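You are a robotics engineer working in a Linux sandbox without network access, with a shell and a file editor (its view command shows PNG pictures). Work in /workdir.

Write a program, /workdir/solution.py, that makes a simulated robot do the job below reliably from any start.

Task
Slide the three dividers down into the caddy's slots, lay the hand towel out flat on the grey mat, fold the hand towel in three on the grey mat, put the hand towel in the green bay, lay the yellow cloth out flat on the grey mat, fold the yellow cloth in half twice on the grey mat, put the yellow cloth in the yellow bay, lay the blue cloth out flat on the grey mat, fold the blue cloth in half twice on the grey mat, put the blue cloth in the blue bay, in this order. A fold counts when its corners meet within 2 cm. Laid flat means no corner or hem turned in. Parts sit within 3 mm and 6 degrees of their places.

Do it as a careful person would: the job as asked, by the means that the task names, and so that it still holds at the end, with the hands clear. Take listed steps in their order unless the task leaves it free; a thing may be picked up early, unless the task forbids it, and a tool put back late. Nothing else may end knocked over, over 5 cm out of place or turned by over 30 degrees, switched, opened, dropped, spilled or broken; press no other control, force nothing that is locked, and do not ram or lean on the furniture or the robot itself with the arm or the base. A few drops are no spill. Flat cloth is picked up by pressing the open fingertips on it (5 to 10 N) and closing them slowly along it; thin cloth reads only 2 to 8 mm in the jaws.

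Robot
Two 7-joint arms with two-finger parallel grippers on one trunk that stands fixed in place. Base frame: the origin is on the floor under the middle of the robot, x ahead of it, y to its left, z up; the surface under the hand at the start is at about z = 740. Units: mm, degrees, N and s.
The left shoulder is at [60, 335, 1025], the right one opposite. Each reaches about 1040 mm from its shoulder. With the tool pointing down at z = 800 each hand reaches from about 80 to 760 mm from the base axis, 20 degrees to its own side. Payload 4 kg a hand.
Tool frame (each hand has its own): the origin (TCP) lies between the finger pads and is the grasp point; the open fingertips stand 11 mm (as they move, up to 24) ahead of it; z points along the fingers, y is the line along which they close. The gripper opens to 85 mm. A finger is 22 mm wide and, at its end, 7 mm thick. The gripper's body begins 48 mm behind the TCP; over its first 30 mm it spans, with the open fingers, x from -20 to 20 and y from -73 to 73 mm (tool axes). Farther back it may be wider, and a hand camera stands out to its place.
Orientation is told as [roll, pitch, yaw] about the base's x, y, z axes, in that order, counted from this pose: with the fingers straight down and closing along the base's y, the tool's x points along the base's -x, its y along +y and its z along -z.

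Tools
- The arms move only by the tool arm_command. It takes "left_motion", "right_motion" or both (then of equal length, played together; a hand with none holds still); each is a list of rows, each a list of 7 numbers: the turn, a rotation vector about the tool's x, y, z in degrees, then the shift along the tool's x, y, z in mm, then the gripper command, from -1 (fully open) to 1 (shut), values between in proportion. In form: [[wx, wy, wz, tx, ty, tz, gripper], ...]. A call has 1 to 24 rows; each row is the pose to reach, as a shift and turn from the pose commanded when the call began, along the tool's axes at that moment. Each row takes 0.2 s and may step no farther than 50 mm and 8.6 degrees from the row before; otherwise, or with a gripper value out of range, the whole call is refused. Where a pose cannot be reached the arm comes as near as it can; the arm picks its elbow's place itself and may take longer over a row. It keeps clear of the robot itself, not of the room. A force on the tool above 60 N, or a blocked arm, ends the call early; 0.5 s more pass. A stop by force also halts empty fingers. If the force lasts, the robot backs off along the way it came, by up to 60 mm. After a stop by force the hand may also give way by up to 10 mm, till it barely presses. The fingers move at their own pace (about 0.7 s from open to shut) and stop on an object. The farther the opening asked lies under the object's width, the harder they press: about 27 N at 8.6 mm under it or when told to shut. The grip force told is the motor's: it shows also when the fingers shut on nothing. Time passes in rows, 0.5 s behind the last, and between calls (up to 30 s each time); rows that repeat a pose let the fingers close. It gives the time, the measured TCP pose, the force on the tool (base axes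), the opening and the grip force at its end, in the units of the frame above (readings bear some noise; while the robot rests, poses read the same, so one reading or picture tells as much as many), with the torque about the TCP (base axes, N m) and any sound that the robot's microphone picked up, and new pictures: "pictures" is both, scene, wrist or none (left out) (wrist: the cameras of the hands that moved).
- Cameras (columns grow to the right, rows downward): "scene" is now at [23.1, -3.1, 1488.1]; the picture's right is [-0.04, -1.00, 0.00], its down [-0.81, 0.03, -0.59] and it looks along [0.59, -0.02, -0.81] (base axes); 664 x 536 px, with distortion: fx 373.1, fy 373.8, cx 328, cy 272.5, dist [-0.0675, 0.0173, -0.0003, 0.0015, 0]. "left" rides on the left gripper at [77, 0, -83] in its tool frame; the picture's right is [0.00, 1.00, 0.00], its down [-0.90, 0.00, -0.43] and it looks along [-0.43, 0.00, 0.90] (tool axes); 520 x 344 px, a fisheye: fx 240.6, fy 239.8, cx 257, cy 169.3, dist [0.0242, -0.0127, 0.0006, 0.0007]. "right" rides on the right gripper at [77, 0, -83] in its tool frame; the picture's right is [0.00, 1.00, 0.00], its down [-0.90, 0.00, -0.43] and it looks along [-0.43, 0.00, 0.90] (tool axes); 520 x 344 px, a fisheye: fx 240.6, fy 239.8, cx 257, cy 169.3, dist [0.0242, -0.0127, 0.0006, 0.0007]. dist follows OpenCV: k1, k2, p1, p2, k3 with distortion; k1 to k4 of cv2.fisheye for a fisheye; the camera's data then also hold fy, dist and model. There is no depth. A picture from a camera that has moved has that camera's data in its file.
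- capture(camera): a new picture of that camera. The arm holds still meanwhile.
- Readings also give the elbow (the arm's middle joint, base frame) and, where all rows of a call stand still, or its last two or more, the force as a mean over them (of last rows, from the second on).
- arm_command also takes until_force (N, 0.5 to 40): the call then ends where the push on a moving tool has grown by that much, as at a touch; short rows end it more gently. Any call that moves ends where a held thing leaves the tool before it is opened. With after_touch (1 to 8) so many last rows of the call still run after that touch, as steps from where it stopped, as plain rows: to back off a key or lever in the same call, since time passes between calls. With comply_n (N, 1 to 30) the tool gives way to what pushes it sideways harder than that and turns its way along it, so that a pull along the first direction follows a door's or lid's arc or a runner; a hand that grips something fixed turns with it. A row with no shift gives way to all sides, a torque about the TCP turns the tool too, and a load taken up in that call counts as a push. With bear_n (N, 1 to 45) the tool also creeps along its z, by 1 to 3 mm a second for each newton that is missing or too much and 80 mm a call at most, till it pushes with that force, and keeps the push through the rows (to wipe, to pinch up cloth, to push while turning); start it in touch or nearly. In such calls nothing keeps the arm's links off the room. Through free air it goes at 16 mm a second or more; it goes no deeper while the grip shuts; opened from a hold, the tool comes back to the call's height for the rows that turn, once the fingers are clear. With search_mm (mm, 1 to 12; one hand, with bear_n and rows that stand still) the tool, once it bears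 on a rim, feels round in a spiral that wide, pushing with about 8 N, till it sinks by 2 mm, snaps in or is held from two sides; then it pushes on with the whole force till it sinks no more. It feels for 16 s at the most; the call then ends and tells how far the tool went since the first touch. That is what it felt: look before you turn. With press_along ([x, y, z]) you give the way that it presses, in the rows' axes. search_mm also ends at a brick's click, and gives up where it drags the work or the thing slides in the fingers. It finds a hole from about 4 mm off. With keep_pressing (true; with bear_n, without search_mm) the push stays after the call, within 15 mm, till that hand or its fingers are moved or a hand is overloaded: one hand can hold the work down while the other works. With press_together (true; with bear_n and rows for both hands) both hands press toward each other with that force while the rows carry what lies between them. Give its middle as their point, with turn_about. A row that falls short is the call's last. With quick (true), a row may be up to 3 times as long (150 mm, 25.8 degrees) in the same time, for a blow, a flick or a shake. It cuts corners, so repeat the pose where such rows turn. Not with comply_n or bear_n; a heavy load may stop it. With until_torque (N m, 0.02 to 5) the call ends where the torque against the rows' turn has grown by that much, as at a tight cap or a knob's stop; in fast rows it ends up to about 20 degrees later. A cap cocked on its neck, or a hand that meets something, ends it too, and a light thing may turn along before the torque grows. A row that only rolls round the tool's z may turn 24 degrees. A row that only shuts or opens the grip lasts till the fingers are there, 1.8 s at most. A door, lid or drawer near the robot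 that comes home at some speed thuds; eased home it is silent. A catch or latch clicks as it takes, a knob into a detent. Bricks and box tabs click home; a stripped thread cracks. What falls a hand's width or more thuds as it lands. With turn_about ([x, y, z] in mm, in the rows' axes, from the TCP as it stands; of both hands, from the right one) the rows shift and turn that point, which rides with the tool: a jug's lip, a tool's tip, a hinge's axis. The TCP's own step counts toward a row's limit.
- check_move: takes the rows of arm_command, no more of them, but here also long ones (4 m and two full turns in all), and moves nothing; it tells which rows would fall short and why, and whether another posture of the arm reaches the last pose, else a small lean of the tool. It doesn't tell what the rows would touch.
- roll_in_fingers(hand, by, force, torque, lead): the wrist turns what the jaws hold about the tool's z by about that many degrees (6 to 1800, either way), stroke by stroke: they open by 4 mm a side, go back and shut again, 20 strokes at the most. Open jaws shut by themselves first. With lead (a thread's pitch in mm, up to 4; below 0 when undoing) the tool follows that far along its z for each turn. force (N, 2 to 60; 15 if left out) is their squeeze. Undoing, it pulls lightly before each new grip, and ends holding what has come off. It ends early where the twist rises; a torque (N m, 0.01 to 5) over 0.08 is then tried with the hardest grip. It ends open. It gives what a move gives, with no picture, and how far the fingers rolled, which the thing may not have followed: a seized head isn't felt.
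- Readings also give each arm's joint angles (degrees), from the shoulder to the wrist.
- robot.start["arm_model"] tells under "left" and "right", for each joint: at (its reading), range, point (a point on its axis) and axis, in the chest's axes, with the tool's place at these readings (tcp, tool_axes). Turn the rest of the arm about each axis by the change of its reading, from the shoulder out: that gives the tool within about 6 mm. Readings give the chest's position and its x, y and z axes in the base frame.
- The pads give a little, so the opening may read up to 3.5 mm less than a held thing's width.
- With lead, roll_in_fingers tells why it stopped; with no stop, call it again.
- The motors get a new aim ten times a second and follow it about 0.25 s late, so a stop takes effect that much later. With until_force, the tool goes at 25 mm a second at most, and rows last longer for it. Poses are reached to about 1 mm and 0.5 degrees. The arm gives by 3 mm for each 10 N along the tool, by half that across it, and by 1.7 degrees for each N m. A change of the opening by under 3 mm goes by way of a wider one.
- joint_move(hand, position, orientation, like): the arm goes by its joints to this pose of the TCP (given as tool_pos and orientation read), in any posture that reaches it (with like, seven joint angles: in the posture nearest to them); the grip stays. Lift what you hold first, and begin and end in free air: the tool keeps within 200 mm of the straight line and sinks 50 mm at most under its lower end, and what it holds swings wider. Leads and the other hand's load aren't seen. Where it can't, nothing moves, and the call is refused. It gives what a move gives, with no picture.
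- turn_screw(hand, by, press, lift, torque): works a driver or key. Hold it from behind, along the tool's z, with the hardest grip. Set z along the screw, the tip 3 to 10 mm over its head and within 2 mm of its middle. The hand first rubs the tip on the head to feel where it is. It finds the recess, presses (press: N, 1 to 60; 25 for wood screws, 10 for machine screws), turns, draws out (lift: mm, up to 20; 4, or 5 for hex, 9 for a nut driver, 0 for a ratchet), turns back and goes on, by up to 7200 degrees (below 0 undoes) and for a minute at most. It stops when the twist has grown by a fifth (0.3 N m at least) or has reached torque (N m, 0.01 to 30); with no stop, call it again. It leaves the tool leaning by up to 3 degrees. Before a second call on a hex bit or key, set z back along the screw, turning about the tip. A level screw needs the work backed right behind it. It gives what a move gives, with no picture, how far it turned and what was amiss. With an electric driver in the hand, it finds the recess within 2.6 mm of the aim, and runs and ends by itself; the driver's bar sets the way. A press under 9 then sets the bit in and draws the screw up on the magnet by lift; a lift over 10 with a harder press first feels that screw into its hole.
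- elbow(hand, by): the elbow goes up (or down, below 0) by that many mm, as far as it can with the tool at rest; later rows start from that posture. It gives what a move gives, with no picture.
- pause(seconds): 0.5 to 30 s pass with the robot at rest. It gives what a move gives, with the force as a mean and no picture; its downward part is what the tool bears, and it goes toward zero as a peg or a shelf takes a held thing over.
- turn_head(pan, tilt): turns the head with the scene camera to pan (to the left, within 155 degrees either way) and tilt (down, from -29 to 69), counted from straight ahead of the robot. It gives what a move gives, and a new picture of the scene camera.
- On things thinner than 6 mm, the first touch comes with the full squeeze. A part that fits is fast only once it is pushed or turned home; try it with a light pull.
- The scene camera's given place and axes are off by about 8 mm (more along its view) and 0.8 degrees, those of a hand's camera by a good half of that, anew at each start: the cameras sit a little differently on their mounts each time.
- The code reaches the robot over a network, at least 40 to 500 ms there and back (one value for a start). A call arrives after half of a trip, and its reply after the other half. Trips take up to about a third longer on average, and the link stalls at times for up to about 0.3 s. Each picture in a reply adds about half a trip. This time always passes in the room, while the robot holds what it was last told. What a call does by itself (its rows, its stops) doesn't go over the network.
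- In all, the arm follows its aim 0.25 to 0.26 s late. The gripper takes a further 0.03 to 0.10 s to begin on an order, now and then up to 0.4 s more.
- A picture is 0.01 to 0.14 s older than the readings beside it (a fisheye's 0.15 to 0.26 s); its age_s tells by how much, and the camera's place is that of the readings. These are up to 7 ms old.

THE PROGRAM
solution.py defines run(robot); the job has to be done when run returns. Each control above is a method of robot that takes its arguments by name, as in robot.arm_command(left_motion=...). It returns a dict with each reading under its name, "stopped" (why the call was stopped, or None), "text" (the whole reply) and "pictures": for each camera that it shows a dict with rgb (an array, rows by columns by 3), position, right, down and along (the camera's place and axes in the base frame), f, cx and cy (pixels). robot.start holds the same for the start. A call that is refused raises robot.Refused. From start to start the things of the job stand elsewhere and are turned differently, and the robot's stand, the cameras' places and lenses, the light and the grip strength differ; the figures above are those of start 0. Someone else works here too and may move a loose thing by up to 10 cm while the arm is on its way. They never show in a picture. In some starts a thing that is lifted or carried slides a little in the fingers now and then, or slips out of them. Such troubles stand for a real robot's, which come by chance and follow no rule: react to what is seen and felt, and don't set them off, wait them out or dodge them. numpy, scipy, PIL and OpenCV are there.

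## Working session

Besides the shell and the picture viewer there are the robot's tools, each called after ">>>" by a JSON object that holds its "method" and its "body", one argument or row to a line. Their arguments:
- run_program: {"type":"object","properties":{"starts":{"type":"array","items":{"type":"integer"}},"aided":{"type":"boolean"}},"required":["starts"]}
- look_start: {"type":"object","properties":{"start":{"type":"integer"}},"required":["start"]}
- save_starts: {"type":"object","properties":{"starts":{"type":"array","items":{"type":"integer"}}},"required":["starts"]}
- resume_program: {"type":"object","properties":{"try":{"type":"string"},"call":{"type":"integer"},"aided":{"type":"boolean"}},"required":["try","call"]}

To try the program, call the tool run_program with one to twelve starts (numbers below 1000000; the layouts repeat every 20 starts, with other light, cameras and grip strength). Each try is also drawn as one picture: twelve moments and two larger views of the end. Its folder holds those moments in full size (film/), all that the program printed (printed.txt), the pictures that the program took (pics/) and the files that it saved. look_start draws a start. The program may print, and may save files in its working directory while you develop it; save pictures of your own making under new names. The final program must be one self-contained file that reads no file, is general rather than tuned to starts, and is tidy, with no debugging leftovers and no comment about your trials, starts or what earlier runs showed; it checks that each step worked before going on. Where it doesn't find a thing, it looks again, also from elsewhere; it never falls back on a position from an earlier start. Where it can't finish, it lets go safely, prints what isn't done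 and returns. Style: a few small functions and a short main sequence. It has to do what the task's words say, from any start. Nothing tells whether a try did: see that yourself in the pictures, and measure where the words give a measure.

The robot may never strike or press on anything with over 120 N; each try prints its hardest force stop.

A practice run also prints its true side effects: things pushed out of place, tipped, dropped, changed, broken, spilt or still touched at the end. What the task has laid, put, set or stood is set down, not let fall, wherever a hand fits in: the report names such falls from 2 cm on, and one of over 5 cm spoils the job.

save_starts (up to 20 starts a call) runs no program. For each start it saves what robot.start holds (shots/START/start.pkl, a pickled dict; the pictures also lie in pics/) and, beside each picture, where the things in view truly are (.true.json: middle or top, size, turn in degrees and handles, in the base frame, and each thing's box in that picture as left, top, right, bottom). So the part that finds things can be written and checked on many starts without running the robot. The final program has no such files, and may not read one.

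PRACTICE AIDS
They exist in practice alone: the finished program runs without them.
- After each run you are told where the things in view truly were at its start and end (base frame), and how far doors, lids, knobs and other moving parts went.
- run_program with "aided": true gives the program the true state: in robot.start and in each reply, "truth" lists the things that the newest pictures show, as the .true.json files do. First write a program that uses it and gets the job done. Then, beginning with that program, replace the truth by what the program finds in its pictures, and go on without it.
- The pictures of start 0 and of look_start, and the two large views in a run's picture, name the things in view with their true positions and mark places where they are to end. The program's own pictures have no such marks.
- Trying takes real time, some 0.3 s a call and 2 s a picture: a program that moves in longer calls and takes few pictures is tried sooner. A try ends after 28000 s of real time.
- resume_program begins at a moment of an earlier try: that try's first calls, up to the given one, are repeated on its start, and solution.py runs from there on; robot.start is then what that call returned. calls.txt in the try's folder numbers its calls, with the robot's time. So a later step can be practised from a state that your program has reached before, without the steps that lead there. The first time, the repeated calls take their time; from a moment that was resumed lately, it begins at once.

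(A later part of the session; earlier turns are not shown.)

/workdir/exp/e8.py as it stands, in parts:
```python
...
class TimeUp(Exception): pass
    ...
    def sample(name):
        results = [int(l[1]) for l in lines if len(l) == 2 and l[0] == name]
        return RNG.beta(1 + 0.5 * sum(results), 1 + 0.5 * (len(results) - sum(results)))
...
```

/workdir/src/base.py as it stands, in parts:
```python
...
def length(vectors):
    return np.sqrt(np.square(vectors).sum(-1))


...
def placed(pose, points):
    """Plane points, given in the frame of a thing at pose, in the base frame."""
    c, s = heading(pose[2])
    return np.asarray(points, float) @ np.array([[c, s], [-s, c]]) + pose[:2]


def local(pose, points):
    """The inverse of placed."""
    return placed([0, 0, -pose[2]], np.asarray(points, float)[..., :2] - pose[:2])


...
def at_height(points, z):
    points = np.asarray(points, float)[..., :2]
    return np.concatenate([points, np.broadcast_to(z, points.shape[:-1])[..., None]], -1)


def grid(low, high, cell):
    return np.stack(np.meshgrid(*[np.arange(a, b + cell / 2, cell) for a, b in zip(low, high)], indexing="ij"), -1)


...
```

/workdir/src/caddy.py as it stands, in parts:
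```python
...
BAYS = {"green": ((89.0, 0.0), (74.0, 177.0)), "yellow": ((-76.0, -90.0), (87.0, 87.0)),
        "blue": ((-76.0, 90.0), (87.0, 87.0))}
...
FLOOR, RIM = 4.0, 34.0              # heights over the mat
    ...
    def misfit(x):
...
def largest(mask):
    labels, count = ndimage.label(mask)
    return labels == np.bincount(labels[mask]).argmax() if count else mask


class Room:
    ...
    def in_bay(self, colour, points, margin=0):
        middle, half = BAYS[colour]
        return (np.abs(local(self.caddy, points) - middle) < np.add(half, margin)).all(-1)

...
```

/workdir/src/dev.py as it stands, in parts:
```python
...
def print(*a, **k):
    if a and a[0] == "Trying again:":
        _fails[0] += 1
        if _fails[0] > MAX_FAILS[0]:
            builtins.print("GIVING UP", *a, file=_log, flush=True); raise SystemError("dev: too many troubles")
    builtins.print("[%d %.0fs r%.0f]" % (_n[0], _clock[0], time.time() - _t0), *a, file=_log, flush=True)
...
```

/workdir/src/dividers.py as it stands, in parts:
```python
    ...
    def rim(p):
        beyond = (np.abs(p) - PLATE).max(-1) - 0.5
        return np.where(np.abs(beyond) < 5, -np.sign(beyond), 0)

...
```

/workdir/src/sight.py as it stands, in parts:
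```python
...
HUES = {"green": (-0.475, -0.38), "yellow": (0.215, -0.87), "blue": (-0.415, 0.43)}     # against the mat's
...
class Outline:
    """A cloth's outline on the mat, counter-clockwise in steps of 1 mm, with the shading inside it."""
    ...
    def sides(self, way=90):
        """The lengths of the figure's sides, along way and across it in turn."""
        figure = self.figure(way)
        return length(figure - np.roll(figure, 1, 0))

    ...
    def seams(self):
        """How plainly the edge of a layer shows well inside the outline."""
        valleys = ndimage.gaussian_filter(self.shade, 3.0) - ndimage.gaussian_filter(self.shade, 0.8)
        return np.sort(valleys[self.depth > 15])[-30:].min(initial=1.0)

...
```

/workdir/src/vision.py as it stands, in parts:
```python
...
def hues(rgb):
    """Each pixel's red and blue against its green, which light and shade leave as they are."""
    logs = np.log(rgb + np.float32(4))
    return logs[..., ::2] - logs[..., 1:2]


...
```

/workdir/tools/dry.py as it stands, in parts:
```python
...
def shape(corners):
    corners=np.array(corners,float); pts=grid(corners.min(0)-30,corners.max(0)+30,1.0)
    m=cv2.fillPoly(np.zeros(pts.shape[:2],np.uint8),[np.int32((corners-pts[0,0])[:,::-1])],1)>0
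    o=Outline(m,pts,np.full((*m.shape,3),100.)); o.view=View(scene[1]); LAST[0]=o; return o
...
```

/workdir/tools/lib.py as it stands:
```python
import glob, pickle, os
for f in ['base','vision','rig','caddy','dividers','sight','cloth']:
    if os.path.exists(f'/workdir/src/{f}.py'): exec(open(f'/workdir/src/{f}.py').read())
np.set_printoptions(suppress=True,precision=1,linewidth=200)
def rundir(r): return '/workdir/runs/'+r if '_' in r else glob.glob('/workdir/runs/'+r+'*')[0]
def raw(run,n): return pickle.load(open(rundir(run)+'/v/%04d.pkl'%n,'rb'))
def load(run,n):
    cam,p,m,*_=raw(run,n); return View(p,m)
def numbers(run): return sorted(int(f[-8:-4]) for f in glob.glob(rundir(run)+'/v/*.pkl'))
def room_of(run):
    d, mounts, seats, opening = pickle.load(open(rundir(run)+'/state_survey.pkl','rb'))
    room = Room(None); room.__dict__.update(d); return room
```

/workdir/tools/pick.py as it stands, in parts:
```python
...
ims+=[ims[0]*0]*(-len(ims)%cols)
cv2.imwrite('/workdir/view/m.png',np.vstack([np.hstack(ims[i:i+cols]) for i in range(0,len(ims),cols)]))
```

```bash
cd /workdir && python3 tools/seq.py 019; cat tools/dry.py | head -80; cat tools/fake.py | head -120; cat /tmp/d5.py
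```

```text
401 !caddy_is_not_w DIV@335 
   green@351 40:57:93/10<A>99/5<F3>35[106 257 124 257/8].35:46:62:64:93/10<A>99/5<F3>35[109 257 123 259/9].45:93/10<U9>!cloth_is_not_i 41:42:71:91<A>82:92<U9>87<A>93<A>99/7<edge>99/5<F3>37[126 248 119 258/10].43:99/6<F3>34[118 250 107 254/8]<SR 52 9>NOTSTOWED@1475
402 DIV@254 
   yellow@269 25.55:!arms_would_mee 44:65:99/6 FLAT<W>100/6<F1>51[124 249 124 241/5]<F2>26[121 125 119 127/5].38.51:85:97/9<edge>97/4<F1>50[121 243 124 242/13].45.42.71:94/6<X9>!cloth_is_not_i 90<X9>!arms_would_mee 54:53:96/9<U16>!cloth_is_not_i 32:62:61:98/10<part1>98/7<part1>98/5<F1>51[122 244 123 247/6]<F2>26[122 129 126 117/9]<S 48 7>26[126 124 123 123/6]<SR 36 6.5>NOTSTOWED@1404 
   green@1419 40:54 :
403 DIV@266 
   blue@283 21.44:70:83:83:88<W>82:89<U16>91<W>97/14<part3>98/5 FLAT<U16>!cloth_is_not_i 90<X9>99/5<F1>51[122 246 122 248/6]<F2>25[118 115 122 131/6]<S 36 5>26[124 122 125 128/13]<SR 48 8>!not_all_layers NOTSTOWED@896 27.42:!arms_would_mee 46:97/7<part3>98/7<edge>98/5<F1>50[120 247 121 242/5]<F2>26[124 123 121 123/2]<SR 42 7>NOTSTOWED@1197 
   yellow@1211 25.52:!cloth_is_not_i 50.33:57:73:99/4<F1>50[121 246 122 244/3]<F2>26[120 134 127 119/16] :
404 !divider_is_not DIV@338 
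   green@357 40:57:98/5<F3>34[107 252 113 263/6]<SR 52 9>NOTSTOWED@539 
   blue@563 21.37:43:56:61:73:98/8<part3>98/6 FLAT<X9>!cloth_is_not_i 87<U16>99/4<F1>50[122 245 120 242/4]<F2>27[128 125 120 134/14].42.39:81:96/6<U16>!arms_would_mee 37:60:57:79:72:85:81:98/5<X9>!cloth_is_not_i
405 DIV@283 
   yellow@300 24.66:91<U9>79:82:92<A>83:91<U16>94/8<X9>!arms_would_mee 41:79:96/6<X9>!cloth_is_not_i 87<U16>81:99/6 FLAT<A>97/6<X9>!arms_would_mee 33.46.53.26.60.44.44.31.43.37.39.44.40.41.47 .
406 !divider_is_not !no_divider_is_ !no_divider_is_ !no_divider_is_ !no_divider_is_ !no_divider_is_ !no_divider_is_ !no_divider_is_ !no_divider_is_ !no_divider_is_ !no_divider_is_ !no_divider_is_ !no_divider_is_ DIVFAIL@950 DIV@950 
   blue@968 21.32:55:47.36.32:39.32.36.47:48.36:55:86<W>91<V9>
407 DIV@278 
   green@296 40:57.40:66:99/6<F3>36[115 254 124 256/11].46:40.40:64:98/7<A>90<U9>101/4<F3>34[109 250 114 262/5]<SR 52 9>NOTSTOWED@862<fetch>44:!arms_are_in_ea 44:44.39:68.58:89<U9>98/8<knead>98/7<part1>98/6<F3>36[125 249 109 265/10].46:97/10<U9>!cloth_is_not_i 95/12<U16>98/14<U9>100/7
408 DIV@265 
   yellow@281 25.50:!cloth_is_not_i 73:100/4 FLAT<V9>88<V9>!cloth_is_not_i 86<V9>!cloth_is_not_i 79:97/7<knead>96/6<F1>50[125 245 119 243/7]<F2>25[123 122 122 120/5]<S 48 8>25[125 128 121 116/5]<SR 48 7>!not_all_layers NOTSTOWED@726 
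   green@741 40:55.51.51.53.63.68.44.53.!something_hard 53.!something_hard 53.48.48.50.45.53.57.76.!something_hard 76.!something_hard 77.!something_hard 76.40 .
409 !caddy_is_not_w DIV@339 
   blue@358 21.36:40:72:91<X9>43:36:!cloth_is_not_i 38:35:45:47:64:90<X9>!cloth_is_not_i 43.26.41:!cloth_is_not_i 54:96/8<A>83:98/4<F1>50[123 247 121 246/5]<F2>25[123 123 121 123/3]<S 42 7>!not_all_layers NOTSTOWED@1289 27.33.52:!cloth_is_not_i 51:90<U16>
410 DIV@295 
   green@315 40:54:!cloth_is_not_i 54:61:100/4<F3>33[105 255 113 257/6]<SR 52 9>NOTSTOWED@587 
   blue@611 21.31.39:52.!cloth_is_not_i 52:44.!cloth_is_not_i 42.41:66:67:99/7<part3>99/6 FLAT<X9>95/10<A>96/24<W>!cloth_is_not_i 91<U16>99/5<F1>51[123 246 122 245/5]<F2>26[124 125 122 123/2]<S 48 8>!not_all_layers NOTSTOWED@1318 
   yellow@1337 25.46.31.55.!cloth_is_not_i 57 .
411 DIV@273 
   yellow@290 24.41:!cloth_is_not_i 34:67:98/4 FLAT<A>!cloth_is_not_i 92<A>96/9<A>97/6<F1>50[121 245 121 242/5]<F2>26[124 124 121 124/5]<S 36 6.5>24[123 100 126 126/8] !stack_came_apa NOTSTOWED@681 24.34:50:94/5 !cloth_lies_awk 94/5[237 236 238 238/5] !cloth_lies_awk 94/5[237 236 238 238/5] !cloth_lies_awk 94/5[237 236 238 239/5]<part3>94/5 !cloth_lies_awk 94/5[237 236 238 238/5] !cloth_lies_awk 94/5[237 236 238 238/5] !cloth_lies_awk 94/5[237 236 238 238/5]<knead>95/5 !cloth_lies_awk 95/5[237 238 239 238/5] !cloth_lies_awk 95/5[237 238 238 238/5] !cloth_lies_awk 95/5[237 238 239 237/5]<edge>95/5 !cloth_lies_awk 95/5[236 238 239 238/5] !cloth_lies_awk 95/5[237 238 239 238/5] !cloth_lies_awk 95/5[237 238 239 238/5]<part1>95/5 !cloth_lies_awk 95/5[237 238 238 238/5] !cloth_lies_awk 95/5[237 238 238 238/5] !cloth_lies_awk 95/5[237 238 238 238/5]<knead>95/5 !cloth_lies_awk 95/5[237 238 239 238/5] !cloth_lies_awk 95/5[237 238 239 238/5] !cloth_lies_awk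 95/6[236 238 239 238/6]<edge>95/5 !cloth_lies_awk 95/5[237 240 238 236/5] !cloth_lies_awk 95/5[237 240 238 236/5] !cloth_lies_awk 95/5[237 240 238 236/5]<part1>95/5 !cloth_lies_awk 95/5[237 240 238 236/5] !cloth_lies_awk 95/5[237 240 238 236/5] !cloth_lies_awk 95/5[237 240 238 236/5]<knead>95/7 !cloth_lies_awk 95/7[237 240 238 236/7] !cloth_lies_awk 95/7[237 240 238 236/7] !cloth_lies_awk 95/7[237 240 238 236/7]<knead>95/4 !cloth_lies_awk 95/5[237 240 238 238/5] !cloth_lies_awk 95/5[236 240 238 238/5] !cloth_lies_awk 95/4[237 240 238 238/4]<U16>98/6<F1>50[122 248 123 238/2]<F2>26[128 120 120 128/6] !caddy_is_not_w !caddy_is_not_w !caddy_is_not_w NOTSTOWED@1478
412 !divider_is_not DIV@418 
   blue@435 21.29.40:!cloth_is_not_i 38.27.31.32.53.45.53.50:49.46.39.33.27.31.47.57.49.40.44.!cloth_is_not_i 26.29.44:95/14<part1>95/13<edge>95/13<part3>94/13<X9>!cloth_is_not_i 86<X9>!arms_would_mee
# kinematic dry run with predicted elbows and synthetic outlines: finds coding errors, awkward plans and arm clashes
import sys, os, pickle, glob, time, numpy as np
os.makedirs('/tmp/dry_start208', exist_ok=True); os.chdir('/tmp/dry_start208')
exec(open('/workdir/solution.py').read().replace('def run(', 'def run_('))
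def raw(run, n): return pickle.load(open('/workdir/runs/%s/v/%04d.pkl'%(run,n),'rb'))
ST = pickle.load(open(glob.glob('/workdir/shots/*/start.pkl')[0],'rb'))
class Fake:
    Refused = KeyError
    def __init__(s):
        s.st = dict(ST); s.start = s.st; s.st['text']='clock'; s.worst = -99; s.low = 99
        s.arms = {h: Arm(ST['arm_model'][h], ST['chest position']) for h in HANDS}
    def pose(s, h): return np.array([*s.st[h+'_tool_pos'],*s.st[h+'_orientation']])
    def ik(s, h, pose, angles, n=3):
        a = s.arms[h]
        for _ in range(n):
            frames=[np.eye(3)]
            for turn in Rotation.from_rotvec(a.axes*(angles-a.zero)[:,None],degrees=True).as_matrix(): frames.append(frames[-1]@turn)
            points=np.einsum("nij,nj->ni",frames,a.links).cumsum(0); axes=np.einsum("nij,nj->ni",frames[:-1],a.axes)
            rates=np.vstack([np.cross(axes,points[-1]-points[:-1]).T/300,axes.T])
            error=np.array([*(pose[:3]-points[-1])/300,*Rotation.from_matrix(tool_axes(pose)@(frames[-1]@a.tool).T).as_rotvec()])
            angles=angles+np.degrees(rates.T@np.linalg.solve(rates@rates.T+2e-3*np.eye(6),error)).clip(-12,12); angles=np.clip(angles,*a.stops)
        s.st[h+'_joint angles']=list(angles); s.st[h+'_elbow']=list(points[3]); s.st[h+'_tool_pos']=list(pose[:3]); s.st[h+'_orientation']=list(wrap(pose[3:]))
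        if abs(angles[6])>172 or 300*length(error[:3])>12: print('DRY limit', h, pose.round(), angles.round(), round(300*length(error[:3])))
    def out(s, dt): s.st = dict(s.st, clock=s.st['clock']+dt, stopped=None); return s.st
    def joint_move(s, hand, position, orientation, like):
        s.ik(hand, np.array([*position,*orientation]), np.array(like), 30); return s.out(4)
    def arm_command(s, **k):
        hs=[h for h in HANDS if h+'_motion' in k]; p0={h:s.pose(h) for h in hs}; n=len(k[hs[0]+'_motion']); assert n<=24
        if k.get('until_force')==2: n=min(n,2)
        for i in range(n):
            for h in hs:
                r=np.array(k[h+'_motion'][i]); A=tool_axes(p0[h])
                R=A@Rotation.from_rotvec(r[:3],degrees=True).as_matrix()@np.diag([-1,1,-1])
                s.ik(h,np.array([*(p0[h][:3]+A@r[3:6]),*Rotation.from_matrix(R).as_euler('xyz',degrees=True)]),np.array(s.st[h+'_joint angles']))
                s.st[h+'_width']=max(5.5,(1-r[6])*42.5)
            s.worst=max(s.worst,overlaps(*[balls(h,s.pose(h),np.array(s.st[h+'_elbow'])-limbs(h,s.pose(h))[1]) for h in HANDS]).max())
        return s.out(0.2*n+0.8)
    def elbow(s,hand,by):
        pose=s.pose(hand); like=[-SIDE[hand]*bearing(pose[:2]-SHOULDER[hand][:2])-10,35,-12,85,5,60,185-wind(hand,pose)]
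        now=np.array(s.st[hand+'_joint angles']); d=length(np.array(s.st[hand+'_elbow'])-limbs(hand,pose)[1]); s.ik(hand,pose,np.array(like),30)
        good=np.array(s.st[hand+'_joint angles']); s.ik(hand,pose,good+(now-good)*min(55/d,1),10); return s.out(2)
    def pause(s,**k): return s.out(1)
    def turn_head(s,**k): return s.out(1)
fake=Fake(); room=load_state(Spy(fake),'/workdir/runs/010_start208/state_survey.pkl'); rig=room.rig
scene=raw('010_start208',3) if raw('010_start208',3)[0]=='scene' else None
nums=sorted(int(f[-8:-4]) for f in glob.glob('/workdir/runs/010_start208/v/*.pkl'))
scene=next(raw('010_start208',n) for n in nums if raw('010_start208',n)[0]=='scene')
Rig.picture=lambda self,camera: scene[1]
room.map_mat(View(scene[1])); room.sure=True; room.sight_caddy=lambda hand: View(scene[1])
def shape(corners):
    corners=np.array(corners,float); pts=grid(corners.min(0)-30,corners.max(0)+30,1.0)
    m=cv2.fillPoly(np.zeros(pts.shape[:2],np.uint8),[np.int32((corners-pts[0,0])[:,::-1])],1)>0
    o=Outline(m,pts,np.full((*m.shape,3),100.)); o.view=View(scene[1]); LAST[0]=o; return o
def trial(name, f, *a):
    fake.worst=-99; t=time.time(); c=fake.st['clock']
    try: r=f(*a); r=None if r is None else (np.min(r,0).round(),np.max(r,0).round())
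    except Trouble as e: r='TROUBLE %s'%e; put_down(room,'blue')
    builtins.print(name,r,'overlap',round(fake.worst),'robot s',round(fake.st['clock']-c),'cpu',round(time.time()-t,1))
names=['tcp','g+','g-','cam','body','conn','b2','b3','b4','wr','f1','f2','f3','f4','f5','elb','sh','u1','u2','u3']
def _c2(self, goals):
    paths = dict(zip(goals, in_steps([self.unwound(hand, poses) for hand, poses in goals.items()], 240)))
    B=[self.sweep(hand, paths.get(hand, [self.pose(hand)])) for hand in HANDS]; o=overlaps(*B); k,i,j=np.unravel_index(o.argmax(),o.shape)
    if o.max()>0 and len(goals)==2:
        P=[paths[h][k] for h in HANDS]
        builtins.print('   clash',round(o.max()),'step',k,'of',len(o),names[i],names[j],P[0].round(),P[1].round(),'drift',[(b[k,15,:3]-limbs(h,p)[1]).round() for h,p,b in zip(HANDS,P,B)],'drift0',[round(length(b[0,15,:3]-limbs(h,paths[h][0])[1])) for h,b in zip(HANDS,B)])
    return _clash(self, goals)
Rig.clash=_c2
room.park(*HANDS)
exec(open(sys.argv[1]).read())
# dry run of solution.py against a kinematic stand-in that replays stored pictures: catches plain coding errors only
import sys, os, pickle, glob, numpy as np
run, pics = sys.argv[1], [int(a) for a in sys.argv[2:]]
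os.makedirs('/tmp/fake_start'+run.split('start')[1], exist_ok=True); os.chdir('/tmp/fake_start'+run.split('start')[1])
exec(open('/workdir/solution.py').read().replace('def run(', 'def run_('))
def raw(n): return pickle.load(open('/workdir/runs/%s/v/%04d.pkl'%(run,n),'rb'))
class Fake:
    Refused = KeyError
    def __init__(s):
        s.st = dict(raw(4)[3]); s.st['arm_model']=pickle.load(open(glob.glob('/workdir/shots/*/start.pkl')[0],'rb'))['arm_model']; s.start = s.st; s.st['text']='clock'; s.st['stopped']=None; s.k = 0
    def out(s): s.st = dict(s.st, clock=s.st['clock']+4, stopped=None); return s.st
    def joint_move(s, hand, position, orientation, like):
        s.st[hand+'_tool_pos'], s.st[hand+'_orientation'] = position, orientation; s.j(hand); return s.out()
    def j(s,h): s.st[h+'_joint angles']=[-SIDE[h]*bearing(np.array(s.st[h+'_tool_pos'][:2])-SHOULDER[h][:2])-10,35,-12,85,5,60]+[185-wind(h,np.array([*s.st[h+'_tool_pos'],*s.st[h+'_orientation']]))]
    def arm_command(s, **k):
        for h in HANDS:
            if h+'_motion' in k:
                rows=np.array(k[h+'_motion']); assert len(rows)<=24
                p=np.array([*s.st[h+'_tool_pos'],*s.st[h+'_orientation']]); A=tool_axes(p); r=rows[-1]
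                R=A@Rotation.from_rotvec(r[:3],degrees=True).as_matrix()@np.diag([-1,1,-1])
                s.st[h+'_tool_pos']=(p[:3]+A@r[3:6]).tolist(); s.st[h+'_orientation']=Rotation.from_matrix(R).as_euler('xyz',degrees=True).tolist()
                s.st[h+'_width']=max(3,(1-r[6])*42.5); s.j(h)
        return s.out()
    def elbow(s,**k): return s.out()
    def pause(s,**k): return s.out()
    def turn_head(s,**k): return s.out()
fake=Fake(); cur=[0]
def picture(self, camera):
    n=pics[cur[0]%len(pics)]
    if camera=='scene': n=max(m for m in (int(f[-8:-4]) for f in glob.glob('/workdir/runs/%s/v/*.pkl'%run)) if m<n and raw(m)[0]=='scene')
    elif self.opening[camera]>80: cur[0]+=1
    return raw(n)[1]
Rig.picture=picture
dev(Spy(fake))
room.filled=list(SLOTS)
def _c3(self, goals):
    paths = dict(zip(goals, in_steps([self.unwound(hand, poses) for hand, poses in goals.items()], 240)))
    B=[self.sweep(hand, paths.get(hand, [self.pose(hand)])) for hand in HANDS]; o=overlaps(*B); k,i,j=np.unravel_index(o.argmax(),o.shape)
    if o.max()>-3: builtins.print('   clash',round(o.max()),k,len(o),names[i],names[j],[(h,paths[h][k].round()) for h in goals],[self.pose(h).round() for h in HANDS])
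    return _clash(self, goals)
Rig.clash=_c3
for rep in range(3):
  for col in BAYS:
    view_bay(room,col)
    b=placed(room.caddy,BAYS[col][0]); trial('fetch '+col,spread,room,col,shape(box(b,0,120,250 if col=='green' else 120)))
def seen(c):
    o=shape(c); hover(room,o.rim,30); return o
STACK=[None]
def _view_cloth(room,colour,rim=None,lowest=320):
    o=shape(STACK[0]); hover(room,o.rim,30,lowest); return o
room.empty=(view_bay(room,'blue'),room.caddy)
STACK[0]=box((405,150),3,121,121); trial('stow blue',stow,room,'blue',seen(STACK[0]))
trial('stow yellow',stow,room,'yellow',seen(STACK[0]))
STACK[0]=box((405,175),2,250,110)
trial('stow towel',stow,room,'green',seen(STACK[0]))
```

```bash
cd /workdir && grep -h "INBAY\|BAYVIEW" runs/019_start40[1-47]/log.txt runs/019_start410/log.txt | cut -c1-170; cat /tmp/a2.py
```

```text
[121 341s r518] BAYVIEW green [ 444.  -167.3   -0.3]
[525 1429s r3196] BAYVIEW green [ 444.3 -167.    -0.3]
[542 1475s r3353] BAYVIEW green [ 444.1 -167.    -0.3]
[542 1475s r3353] INBAY green [267.9 125.2 267.1 143.1] misfit 15.7 seams 0.070 at [-3.1 12.2] False
[96 259s r404] BAYVIEW yellow [ 440.4 -164.5    0.1]
[539 1364s r2827] BAYVIEW yellow [ 440.5 -164.7    0. ]
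[553 1404s r2941] BAYVIEW yellow [ 440.5 -164.7    0.1]
[553 1404s r2941] INBAY yellow [134.6 142.7 148.5 144.5] misfit 16.9 seams 0.079 at [ 3.9 -5.1] True
[555 1408s r2946] BAYVIEW green [ 441.4 -163.4   -0.1]
[96 273s r433] BAYVIEW blue [ 389.1 -214.7   -0.2]
[329 873s r1787] BAYVIEW blue [ 389.3 -214.5   -0.2]
[339 896s r1833] BAYVIEW blue [ 389.1 -214.8   -0.3]
[339 896s r1834] INBAY blue None
[439 1158s r2417] BAYVIEW blue [ 389.2 -214.7   -0.2]
[452 1197s r2563] BAYVIEW blue [ 389.2 -214.9   -0.3]
[452 1197s r2563] INBAY blue [137.6 145.6 155.3 145.7] misfit 18.4 seams 0.083 at [ 3.5 -3.4] True
[454 1200s r2569] BAYVIEW yellow [ 390.2 -214.9   -0.2]
[122 346s r534] BAYVIEW green [ 441.4 -167.4    0.1]
[173 493s r893] BAYVIEW green [ 441.2 -167.1    0. ]
[189 539s r1064] BAYVIEW green [ 441.1 -167.3    0.1]
[189 539s r1064] INBAY green [258.  145.4 271.8 148.5] misfit 17.2 seams 0.152 at [-2.2  1.7] False
[196 553s r1080] BAYVIEW blue [ 440.9 -167.7    0.1]
[97 284s r457] BAYVIEW green [ 443.1 -162.9   -0. ]
[298 818s r1831] BAYVIEW green [ 443.2 -162.6   -0.1]
[314 862s r1975] BAYVIEW green [ 443.  -162.2   -0.2]
[314 862s r1975] INBAY green [264.4 129.1 293.7 150.1] misfit 21.1 seams 0.071 at [ 4.9 -3.9] False
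[329 896s r2021] BAYVIEW green [ 443.3 -162.5   -0.1]
[329 896s r2021] INBAY green [268.5 123.8 295.8 152.5] misfit 19.1 seams 0.067 at [ 4.1 -5.3] False
[96 302s r448] BAYVIEW green [ 443.7 -164.6    0.2]
[176 540s r997] BAYVIEW green [ 443.4 -164.6    0.1]
[191 587s r1160] BAYVIEW green [ 443.6 -164.6    0.2]
[191 587s r1161] INBAY green [267.6 143.5 277.7 138.6] misfit 17.8 seams 0.085 at [-0.5 -6.1] False
[197 600s r1179] BAYVIEW blue [ 446.8 -166.2   -0.4]
[448 1318s r2724] BAYVIEW blue [ 446.8 -166.3   -0.2]
[448 1318s r2724] INBAY blue None
[450 1323s r2733] BAYVIEW yellow [ 444.1 -166.4   -0.6]
import re,glob,ast,sys
for run in ('018','019'):
  for d in sorted(glob.glob('/workdir/runs/%s_start*'%run)):
    spy={}
    for l in open(d+'/spy.txt'):
        m=re.findall(r'\(\[.*?\]\)',l)
        if len(m)==2: spy[int(l.split()[0])]=[ast.literal_eval(x) for x in m]
    L=open(d+'/log.txt').read().split('\n'); col=''
    for i,l in enumerate(L):
        m=re.search(r'SEEN (\w+)',l)
        if m: col=m[1]
        m=re.match(r'\[(\d+) .*PINCH (%s.*?) \{'%sys.argv[1],l)
        if m and col!='green' and int(m[1]) in spy:
            n=int(m[1]); h=spy[n]
            nxt=next((x for x in L[i+1:] if 'SEEN' in x or 'STOWED' in x),'')
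            print(d[-3:],n,m[2].ljust(26),'|'.join('p%4.0f y%4.0f w%4.1f J7%5.0f'%(x[1][1],x[1][2],x[3],x[5][6]) for x in h),re.sub(r'.*?(\[[^\[]*\] misfit \S+).*?(seams.*)?$',r'\1 \2',nxt)[-52:])
```

```bash
cd /workdir && cat > tools/inbay.py <<'EOF'
import re,sys
exec(open('/workdir/tools/lib.py').read())
def cases(run):
    for d in sorted(glob.glob('/workdir/runs/%s_start*'%run)):
        name=d.split('/')[-1]; first={}; last=None
        for l in open(d+'/log.txt'):
            m=re.match(r'\[(\d+) .*BAYVIEW (\w+) \[(.*)\]',l)
            if m:
                last=(int(m[1]),np.array(m[3].split(),float)); first.setdefault(m[2],last)
            m=re.match(r'\[(\d+) .*INBAY (\w+)',l)
            if m: yield name,m[2],first[m[2]],last
def views(name,first,last):
    out=[]
    for n,pose in (first,last):
        out.append((load(name,n),pose))
    return out
EOF
cat > /tmp/f1.py <<'EOF'
exec(open('/workdir/tools/inbay.py').read())
tiles=[]
for name,colour,first,last in cases('019'):
    room=room_of(name); (e,pe),(v,pv)=views(name,first,last); mid,half=BAYS[colour]
    if name.endswith('407') and last[0]>320: continue
    h=np.array([110,200]) if colour=='green' else np.array([110,110])
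    pts=grid(np.array(mid)-h,np.array(mid)+h,1.0)
    a=e.sample(e.rgb,at_height(placed(pe,pts),room.mat+8)); b=v.sample(v.rgb,at_height(placed(pv,pts),room.mat+8))
    A,B=[cv2.GaussianBlur(np.float32(x),(0,0),1.0) for x in (a,b)]
    dh=(hues(B)-hues(A))@np.divide(HUES[colour],length(HUES[colour])**2)
    dl=np.log(B.max(-1)+4)-np.log(A.max(-1)+4)
    g=lambda x,s:np.repeat(np.uint8(np.clip(128+x*s,0,255))[...,None],3,2)
    row=np.hstack([x[::-1,::-1] for x in (b,g(dh,300),g(dl,300))])
    cv2.putText(row:=np.ascontiguousarray(row),name[-3:]+':%d'%last[0],(3,15),0,0.5,(255,0,0),1)
    tiles.append((colour,row))
G=[t for c,t in tiles if c=='green']; T=[t for c,t in tiles if c!='green']
T=[np.hstack(T[i:i+2]+[T[0]*0]*(2-len(T[i:i+2]))) for i in range(0,len(T),2)]
W=max(G[0].shape[1],T[0].shape[1])
pad=lambda t:np.pad(t,((0,0),(0,W-t.shape[1]),(0,0)))
cv2.imwrite('/workdir/view/m.png',np.vstack([pad(t) for t in G+T[:2]])[...,::-1])
print(len(G),len(T))
EOF
python3 /tmp/f1.py
```

```text
4 4
```

View /workdir/view/m.png

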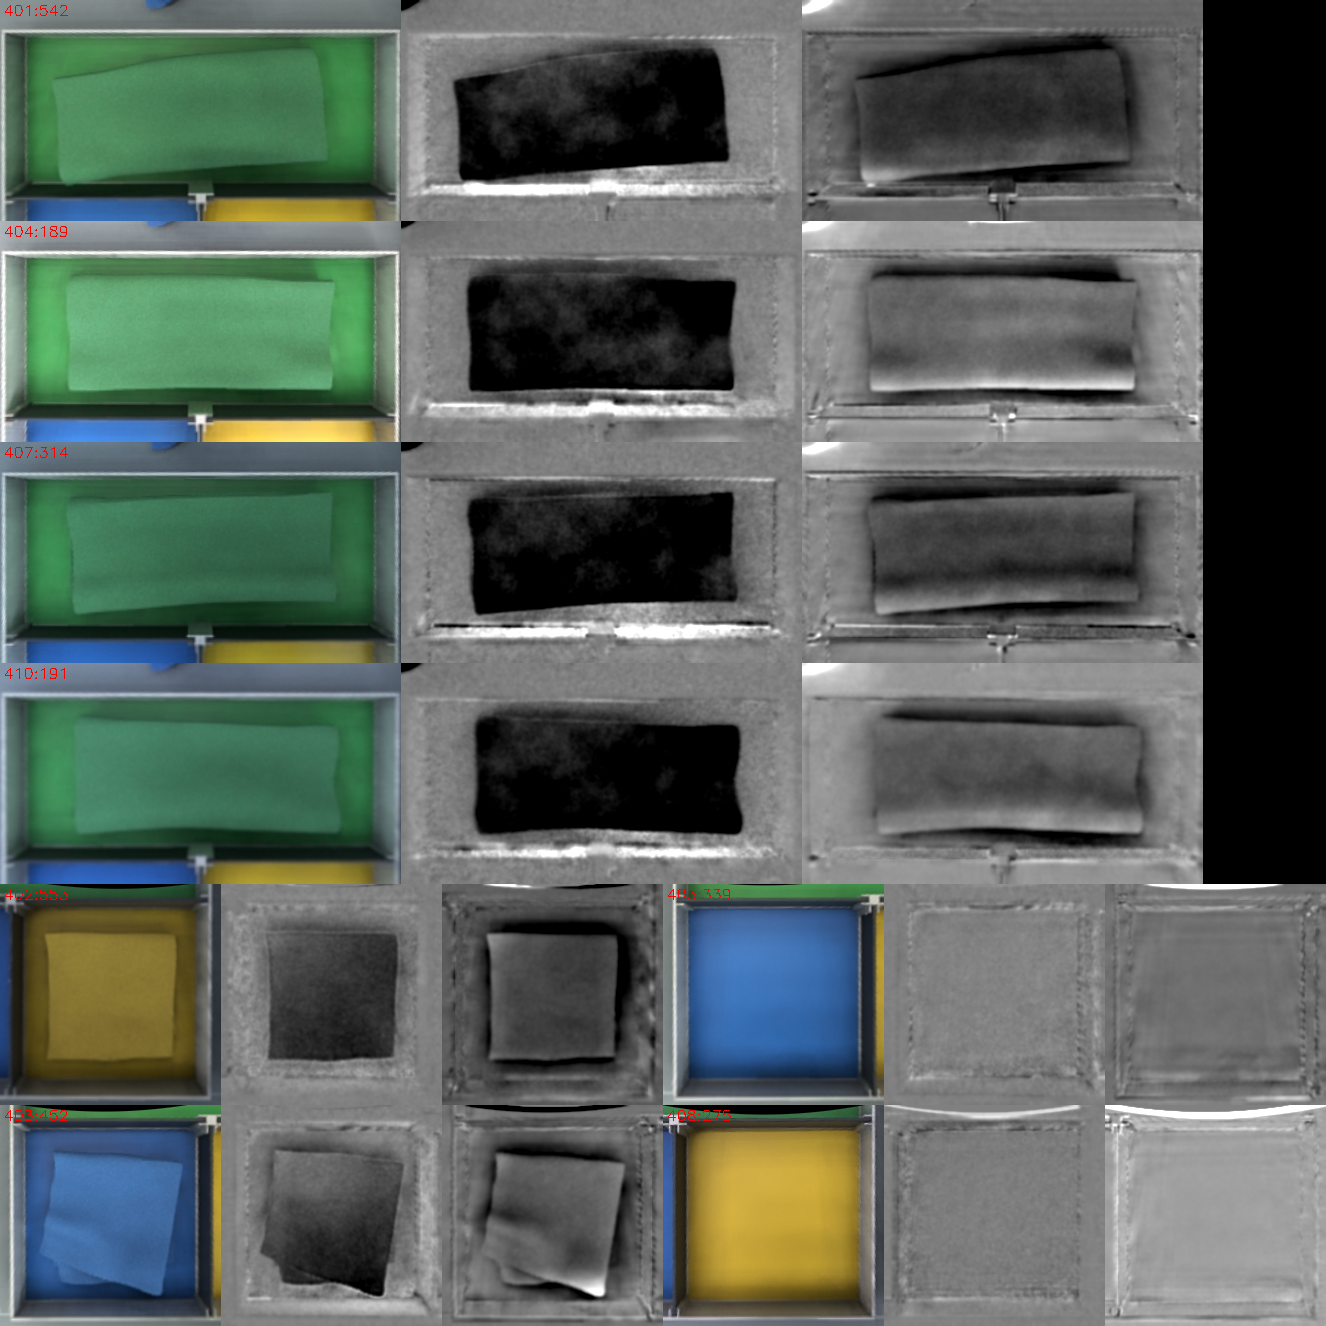

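```bash
cd /workdir && cat > /tmp/f2.py <<'EOF'
exec(open('/workdir/tools/inbay.py').read())
np.set_printoptions(precision=0)
for name,colour,first,last in cases('019'):
    if (name[-3:],last[0]) not in (('402',553),('403',452),('404',189),('403',339)): continue
    room=room_of(name); (e,pe),(v,pv)=views(name,first,last); mid,half=BAYS[colour]
    pts=grid(np.array(mid)-110,np.array(mid)+110,1.0)
    a=e.sample(e.rgb,at_height(placed(pe,pts),room.mat+8)); b=v.sample(v.rgb,at_height(placed(pv,pts),room.mat+8))
    A,B=[cv2.GaussianBlur(np.float32(x),(0,0),1.0) for x in (a,b)]
    dh=(hues(B)-hues(A))@np.divide(HUES[colour],length(HUES[colour])**2)
    dl=np.log(B.max(-1)+4)-np.log(A.max(-1)+4)
    d=np.log(B+4)-np.log(A+4)
    print(name,colour, A[110,110],B[110,110])
    print('dh',(100*dh[20:205:4,100:120].mean(1)).round().astype(int))
    print('dl',(100*dl[20:205:4,100:120].mean(1)).round().astype(int))
    for c in range(3): print('d%d'%c,(100*d[20:205:4,100:120,c].mean(1)).round().astype(int))
EOF
python3 /tmp/f2.py
```

```text
019_start402 yellow [166. 143.  47.] [135. 118.  51.]
dh [  7   4  -3   6  -1   1 -19 -33 -30 -31 -32 -31 -32 -29 -30 -31 -31 -30 -30 -29 -28 -28 -27 -27 -26 -26 -24 -23 -23 -22 -22 -21 -21 -21 -20 -20 -19 -20 -15 -18 -13  -8  -6  -2   0   1   0]
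dl [-18 -15  -9 -24 -32 -44 -34 -17 -20 -21 -22 -22 -22 -23 -23 -24 -23 -23 -21 -20 -21 -20 -20 -21 -21 -21 -21 -21 -22 -23 -22 -22 -21 -21 -21 -20 -18 -21 -54 -51 -45 -33 -24 -20 -18 -14 -13]
d0 [-18 -15  -9 -24 -32 -44 -34 -17 -20 -21 -22 -22 -22 -23 -23 -24 -23 -23 -21 -20 -21 -20 -20 -21 -21 -21 -21 -21 -22 -23 -22 -22 -21 -21 -21 -20 -18 -21 -54 -51 -45 -33 -24 -20 -18 -14 -15]
d1 [-19 -16 -10 -25 -32 -45 -34 -16 -19 -21 -21 -22 -22 -22 -23 -23 -23 -22 -20 -18 -20 -20 -19 -19 -20 -20 -20 -20 -21 -22 -21 -21 -20 -20 -19 -19 -17 -21 -55 -53 -47 -34 -24 -20 -18 -14 -13]
d2 [-25 -20  -7 -31 -32 -45 -16  15   9   8   8   7   8   5   4   5   5   5   7   8   6   6   6   6   4   4   2   1   0  -2  -1  -1  -1  -1  -1  -1   0  -3 -41 -36 -35 -26 -19 -18 -19 -15 -13]
019_start403 blue [ 65. 122. 195.] [ 62. 116. 184.]
dh [ 1 -2 -6 -2 -2 -1  1  2  1  1  1  2  1  1  1  1  1  1  1  1  1  1  1  1  1  1  0  1  1  1  1  0  1  1  1  0  0  1  0 -1 -1  1 -1  0 -9 -1 -2]
dl [-12 -10  -7  -7 -10  -6  -5  -8  -7  -7  -5  -4  -4  -4  -5  -5  -6  -6  -6  -6  -6  -6  -5  -5  -5  -5  -6  -6  -6  -6  -5  -5  -5  -5  -5  -5  -6  -4  -6  -7  -6  -4  -6  -6  14  -6  -6]
d0 [-13  -8  -2  -6  -8  -6  -6 -10  -8  -7  -6  -6  -5  -6  -6  -6  -7  -7  -7  -7  -7  -6  -6  -5  -6  -6  -6  -7  -6  -6  -7  -6  -6  -6  -5  -5  -6  -5  -6  -6  -5  -5  -5  -6  21  -5  -5]
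d1 [-13  -9  -5  -7  -9  -6  -5  -9  -7  -7  -5  -5  -4  -5  -5  -5  -6  -6  -7  -7  -7  -6  -5  -5  -5  -6  -6  -7  -6  -6  -6  -5  -5  -5  -5  -5  -6  -5  -6  -7  -6  -5  -6  -6  18  -5  -3]
d2 [-12 -10  -7  -7 -10  -6  -5  -8  -7  -7  -5  -4  -4  -4  -5  -5  -6  -6  -6  -6  -6  -6  -5  -5  -5  -5  -6  -6  -6  -6  -5  -5  -5  -5  -5  -5  -6  -4  -6  -7  -6  -4  -6  -6  14  -6  -7]
019_start403 blue [ 65. 122. 195.] [ 66. 108. 163.]
dh [ 18  11   2   0  -4  -3 -34 -37 -34 -33 -33 -33 -33 -32 -31 -30 -30 -28 -27 -25 -23 -22 -20 -20 -18 -17 -18 -14 -13 -11 -10 -10  -8  -9  -8  -8  -9  -7  -9 -18 -15 -10  -6  -5  -8   3   9]
dl [  0  -8 -18 -26 -35 -49 -12   4  -2  -8 -11 -12 -11 -11 -12 -13 -14 -16 -16 -16 -18 -19 -18 -17 -16 -15 -14 -13 -12 -12 -12 -10 -10 -11 -10 -11 -14 -25 -46 -35 -30 -21 -15 -14   2 -17 -15]
d0 [-15 -17 -20 -26 -32 -47  17  35  26  20  17  17  17  16  15  13  11   8   7   5   2   0  -1   0  -1  -1   1  -2  -1  -3  -3  -2  -3  -3  -3  -4  -7 -19 -38 -20 -17 -12 -10  -9   9 -19 -22]
d1 [ -8 -15 -22 -29 -37 -51  -4  13   7   0  -3  -3  -4  -4  -4  -5  -7 -10 -11 -11 -13 -14 -13 -12 -12 -10  -9  -9  -8  -8  -8  -7  -7  -7  -6  -7 -10 -22 -45 -34 -30 -21 -16 -14   5 -18 -20]
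d2 [  0  -8 -18 -26 -35 -49 -12   4  -2  -8 -11 -12 -11 -11 -12 -13 -14 -16 -16 -16 -18 -19 -18 -17 -16 -15 -14 -13 -12 -12 -12 -10 -10 -11 -10 -11 -14 -25 -46 -35 -30 -21 -15 -14   2 -17 -15]
019_start404 green [ 82. 164.  94.] [ 90. 156. 109.]
dh [ -2   2  20  43  48  20 -16  -3   6 -50 -42 -43 -43 -38 -36 -34 -32 -30 -30 -28 -32 -33 -37 -39 -41 -42 -42 -42 -38 -35 -34 -33 -33 -32 -30 -25 -19 -18 -25 -22 -12   3  -4   2   1   0   0]
dl [  4  25   6  -5   0  -1 -22 -29 -26  33  20   7  -1  -5  -7  -8  -8  -9  -8  -9  -8  -6  -4  -3  -2  -3  -5  -8 -10 -10 -10  -8  -5  -5  -3  -5 -20 -36 -30 -23 -10  -7  13  -6   9  11  10]
d0 [  4  24  -2 -25 -22 -10 -14 -27 -31  54  36  24  16   9   6   5   4   2   2   0   4   5  10  12  14  14  11   9   4   3   3   4   7   6   7   3 -14 -27 -16 -11  -4  -9  15  -7   9  11  10]
d1 [  4  25   6  -5   0  -1 -22 -29 -26  33  20   7  -1  -5  -7  -8  -8  -9  -8  -9  -8  -6  -4  -3  -2  -3  -5  -8 -10 -10 -10  -8  -5  -5  -3  -5 -20 -36 -30 -23 -10  -7  13  -6   9  11  10]
d2 [  5  24  -2 -23 -19  -9 -16 -29 -25  56  41  28  19  13  10   9   8   8   8   7   9  11  15  17  18  16  15  12   9   8   8  10  13  13  13   9  -9 -28 -23 -16  -7  -8  15  -6   9  11  10]
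```

```bash
cd /workdir && cat > /tmp/f3.py <<'EOF'
import sys
exec(open('/workdir/tools/inbay.py').read())
def in_bay_outline(room,colour,view):
    (empty, caddy), (middle, half) = room.empty, BAYS[colour]
    points = grid(*placed(room.caddy, middle) + np.outer((-1, 1), [max(half) + 40] * 2), 1.0)
    now, before = (cv2.GaussianBlur(np.float32(seen.sample(seen.rgb, at_height(spots, room.mat + FLOOR + 8))), (0, 0), 1.0)
                   for seen, spots in ((view, points), (empty, placed(caddy, local(room.caddy, points)))))
    walls = room.in_bay(colour, points, 30) & ~room.in_bay(colour, points, -2)
    changes = (hues(before) - hues(now)) @ HUES[colour] / length(HUES[colour]) ** 2, np.log((now.max(-1) + 4) / (before.max(-1) + 4))
    paler, lighter = (change - np.median(change[walls]) for change in changes)
    inside = room.in_bay(colour, points)
    seeds = np.where(ndimage.binary_opening((paler > 0.2) & (paler + lighter > 0.15) & inside, iterations=3), 2, ~inside | (paler + lighter < -0.12)| ndimage.binary_opening(paler < 0.02,iterations=2))
    picture = np.uint8(np.clip(128 + 200 * np.dstack([paler, lighter, paler + lighter]), 0, 255))
    mask = cv2.watershed(picture, np.int32(seeds)) == 2
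    over = ndimage.binary_opening((paler < -0.35) & walls, iterations=3)
    mask = ndimage.binary_fill_holes(largest(ndimage.binary_closing(mask, iterations=3)))
    return (Outline(mask, points, now) if mask.sum() > 2500 else None), now, seeds, over, points, paler+lighter
tiles=[]
for run in sys.argv[1:]:
  for name,colour,first,last in cases(run):
    room=room_of(name); (e,pe),(v,pv)=views(name,first,last); room.empty=(e,pe); room.caddy=pv
    o,now,seeds,over,points,p=in_bay_outline(room,colour,v)
    if not o: print(name,last[0],None,(seeds==2).sum(),over.sum()); continue
    print(name,last[0],colour,o.sides(),round(o.misfit(),1),round(o.seams(),3),over.sum())
    im=np.uint8(now); im[over]=(255,0,255)
    for q in o.rim[::3]: im[tuple(np.int32((q-points[0,0]).round()))]=(255,0,0)
    c=im.shape[0]//2; h=180 if colour=='green' else 110
    s=np.repeat(np.uint8(np.clip(128+250*p,0,255))[...,None],3,2); s[seeds==2,1]=255; s[seeds==1,0]=255
    t=np.hstack([x[c-110:c+110,c-h:c+h][::-1,::-1] for x in (im,s)]); tiles.append(np.pad(t,((0,0),(0,720-t.shape[1]),(0,0))))
tiles+=[tiles[0]*0]*(len(tiles)%2)
cv2.imwrite('/workdir/view/m.png',np.vstack([np.hstack(tiles[i:i+2]) for i in range(0,len(tiles),2)])[...,::-1])
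EOF
python3 /tmp/f3.py 019
```

```text
019_start401 542 green [266.8 112.4 255.3 102. ] 7.2 0.012 1339
019_start402 553 yellow [118.6 119.4 124.6 122.9] 2.8 0.011 0
019_start403 339 None 0 0
019_start403 452 blue [119.  129.6 123.2 114.7] 15.6 0.019 0
019_start404 189 green [256.3 104.8 258.4 111.8] 5.9 0.011 494
019_start407 314 green [237.8 102.6 256.5 107.7] 19.9 0.014 1470
019_start407 329 green [239.6 102.9 257.4 107.7] 20.4 0.015 1045
019_start408 275 None 0 0
019_start409 463 None 0 0
019_start410 191 green [258.7 100.9 253.9 107. ] 4.7 0.01 322
019_start410 448 None 0 0
019_start411 247 None 206 262
019_start411 553 None 0 1012
```

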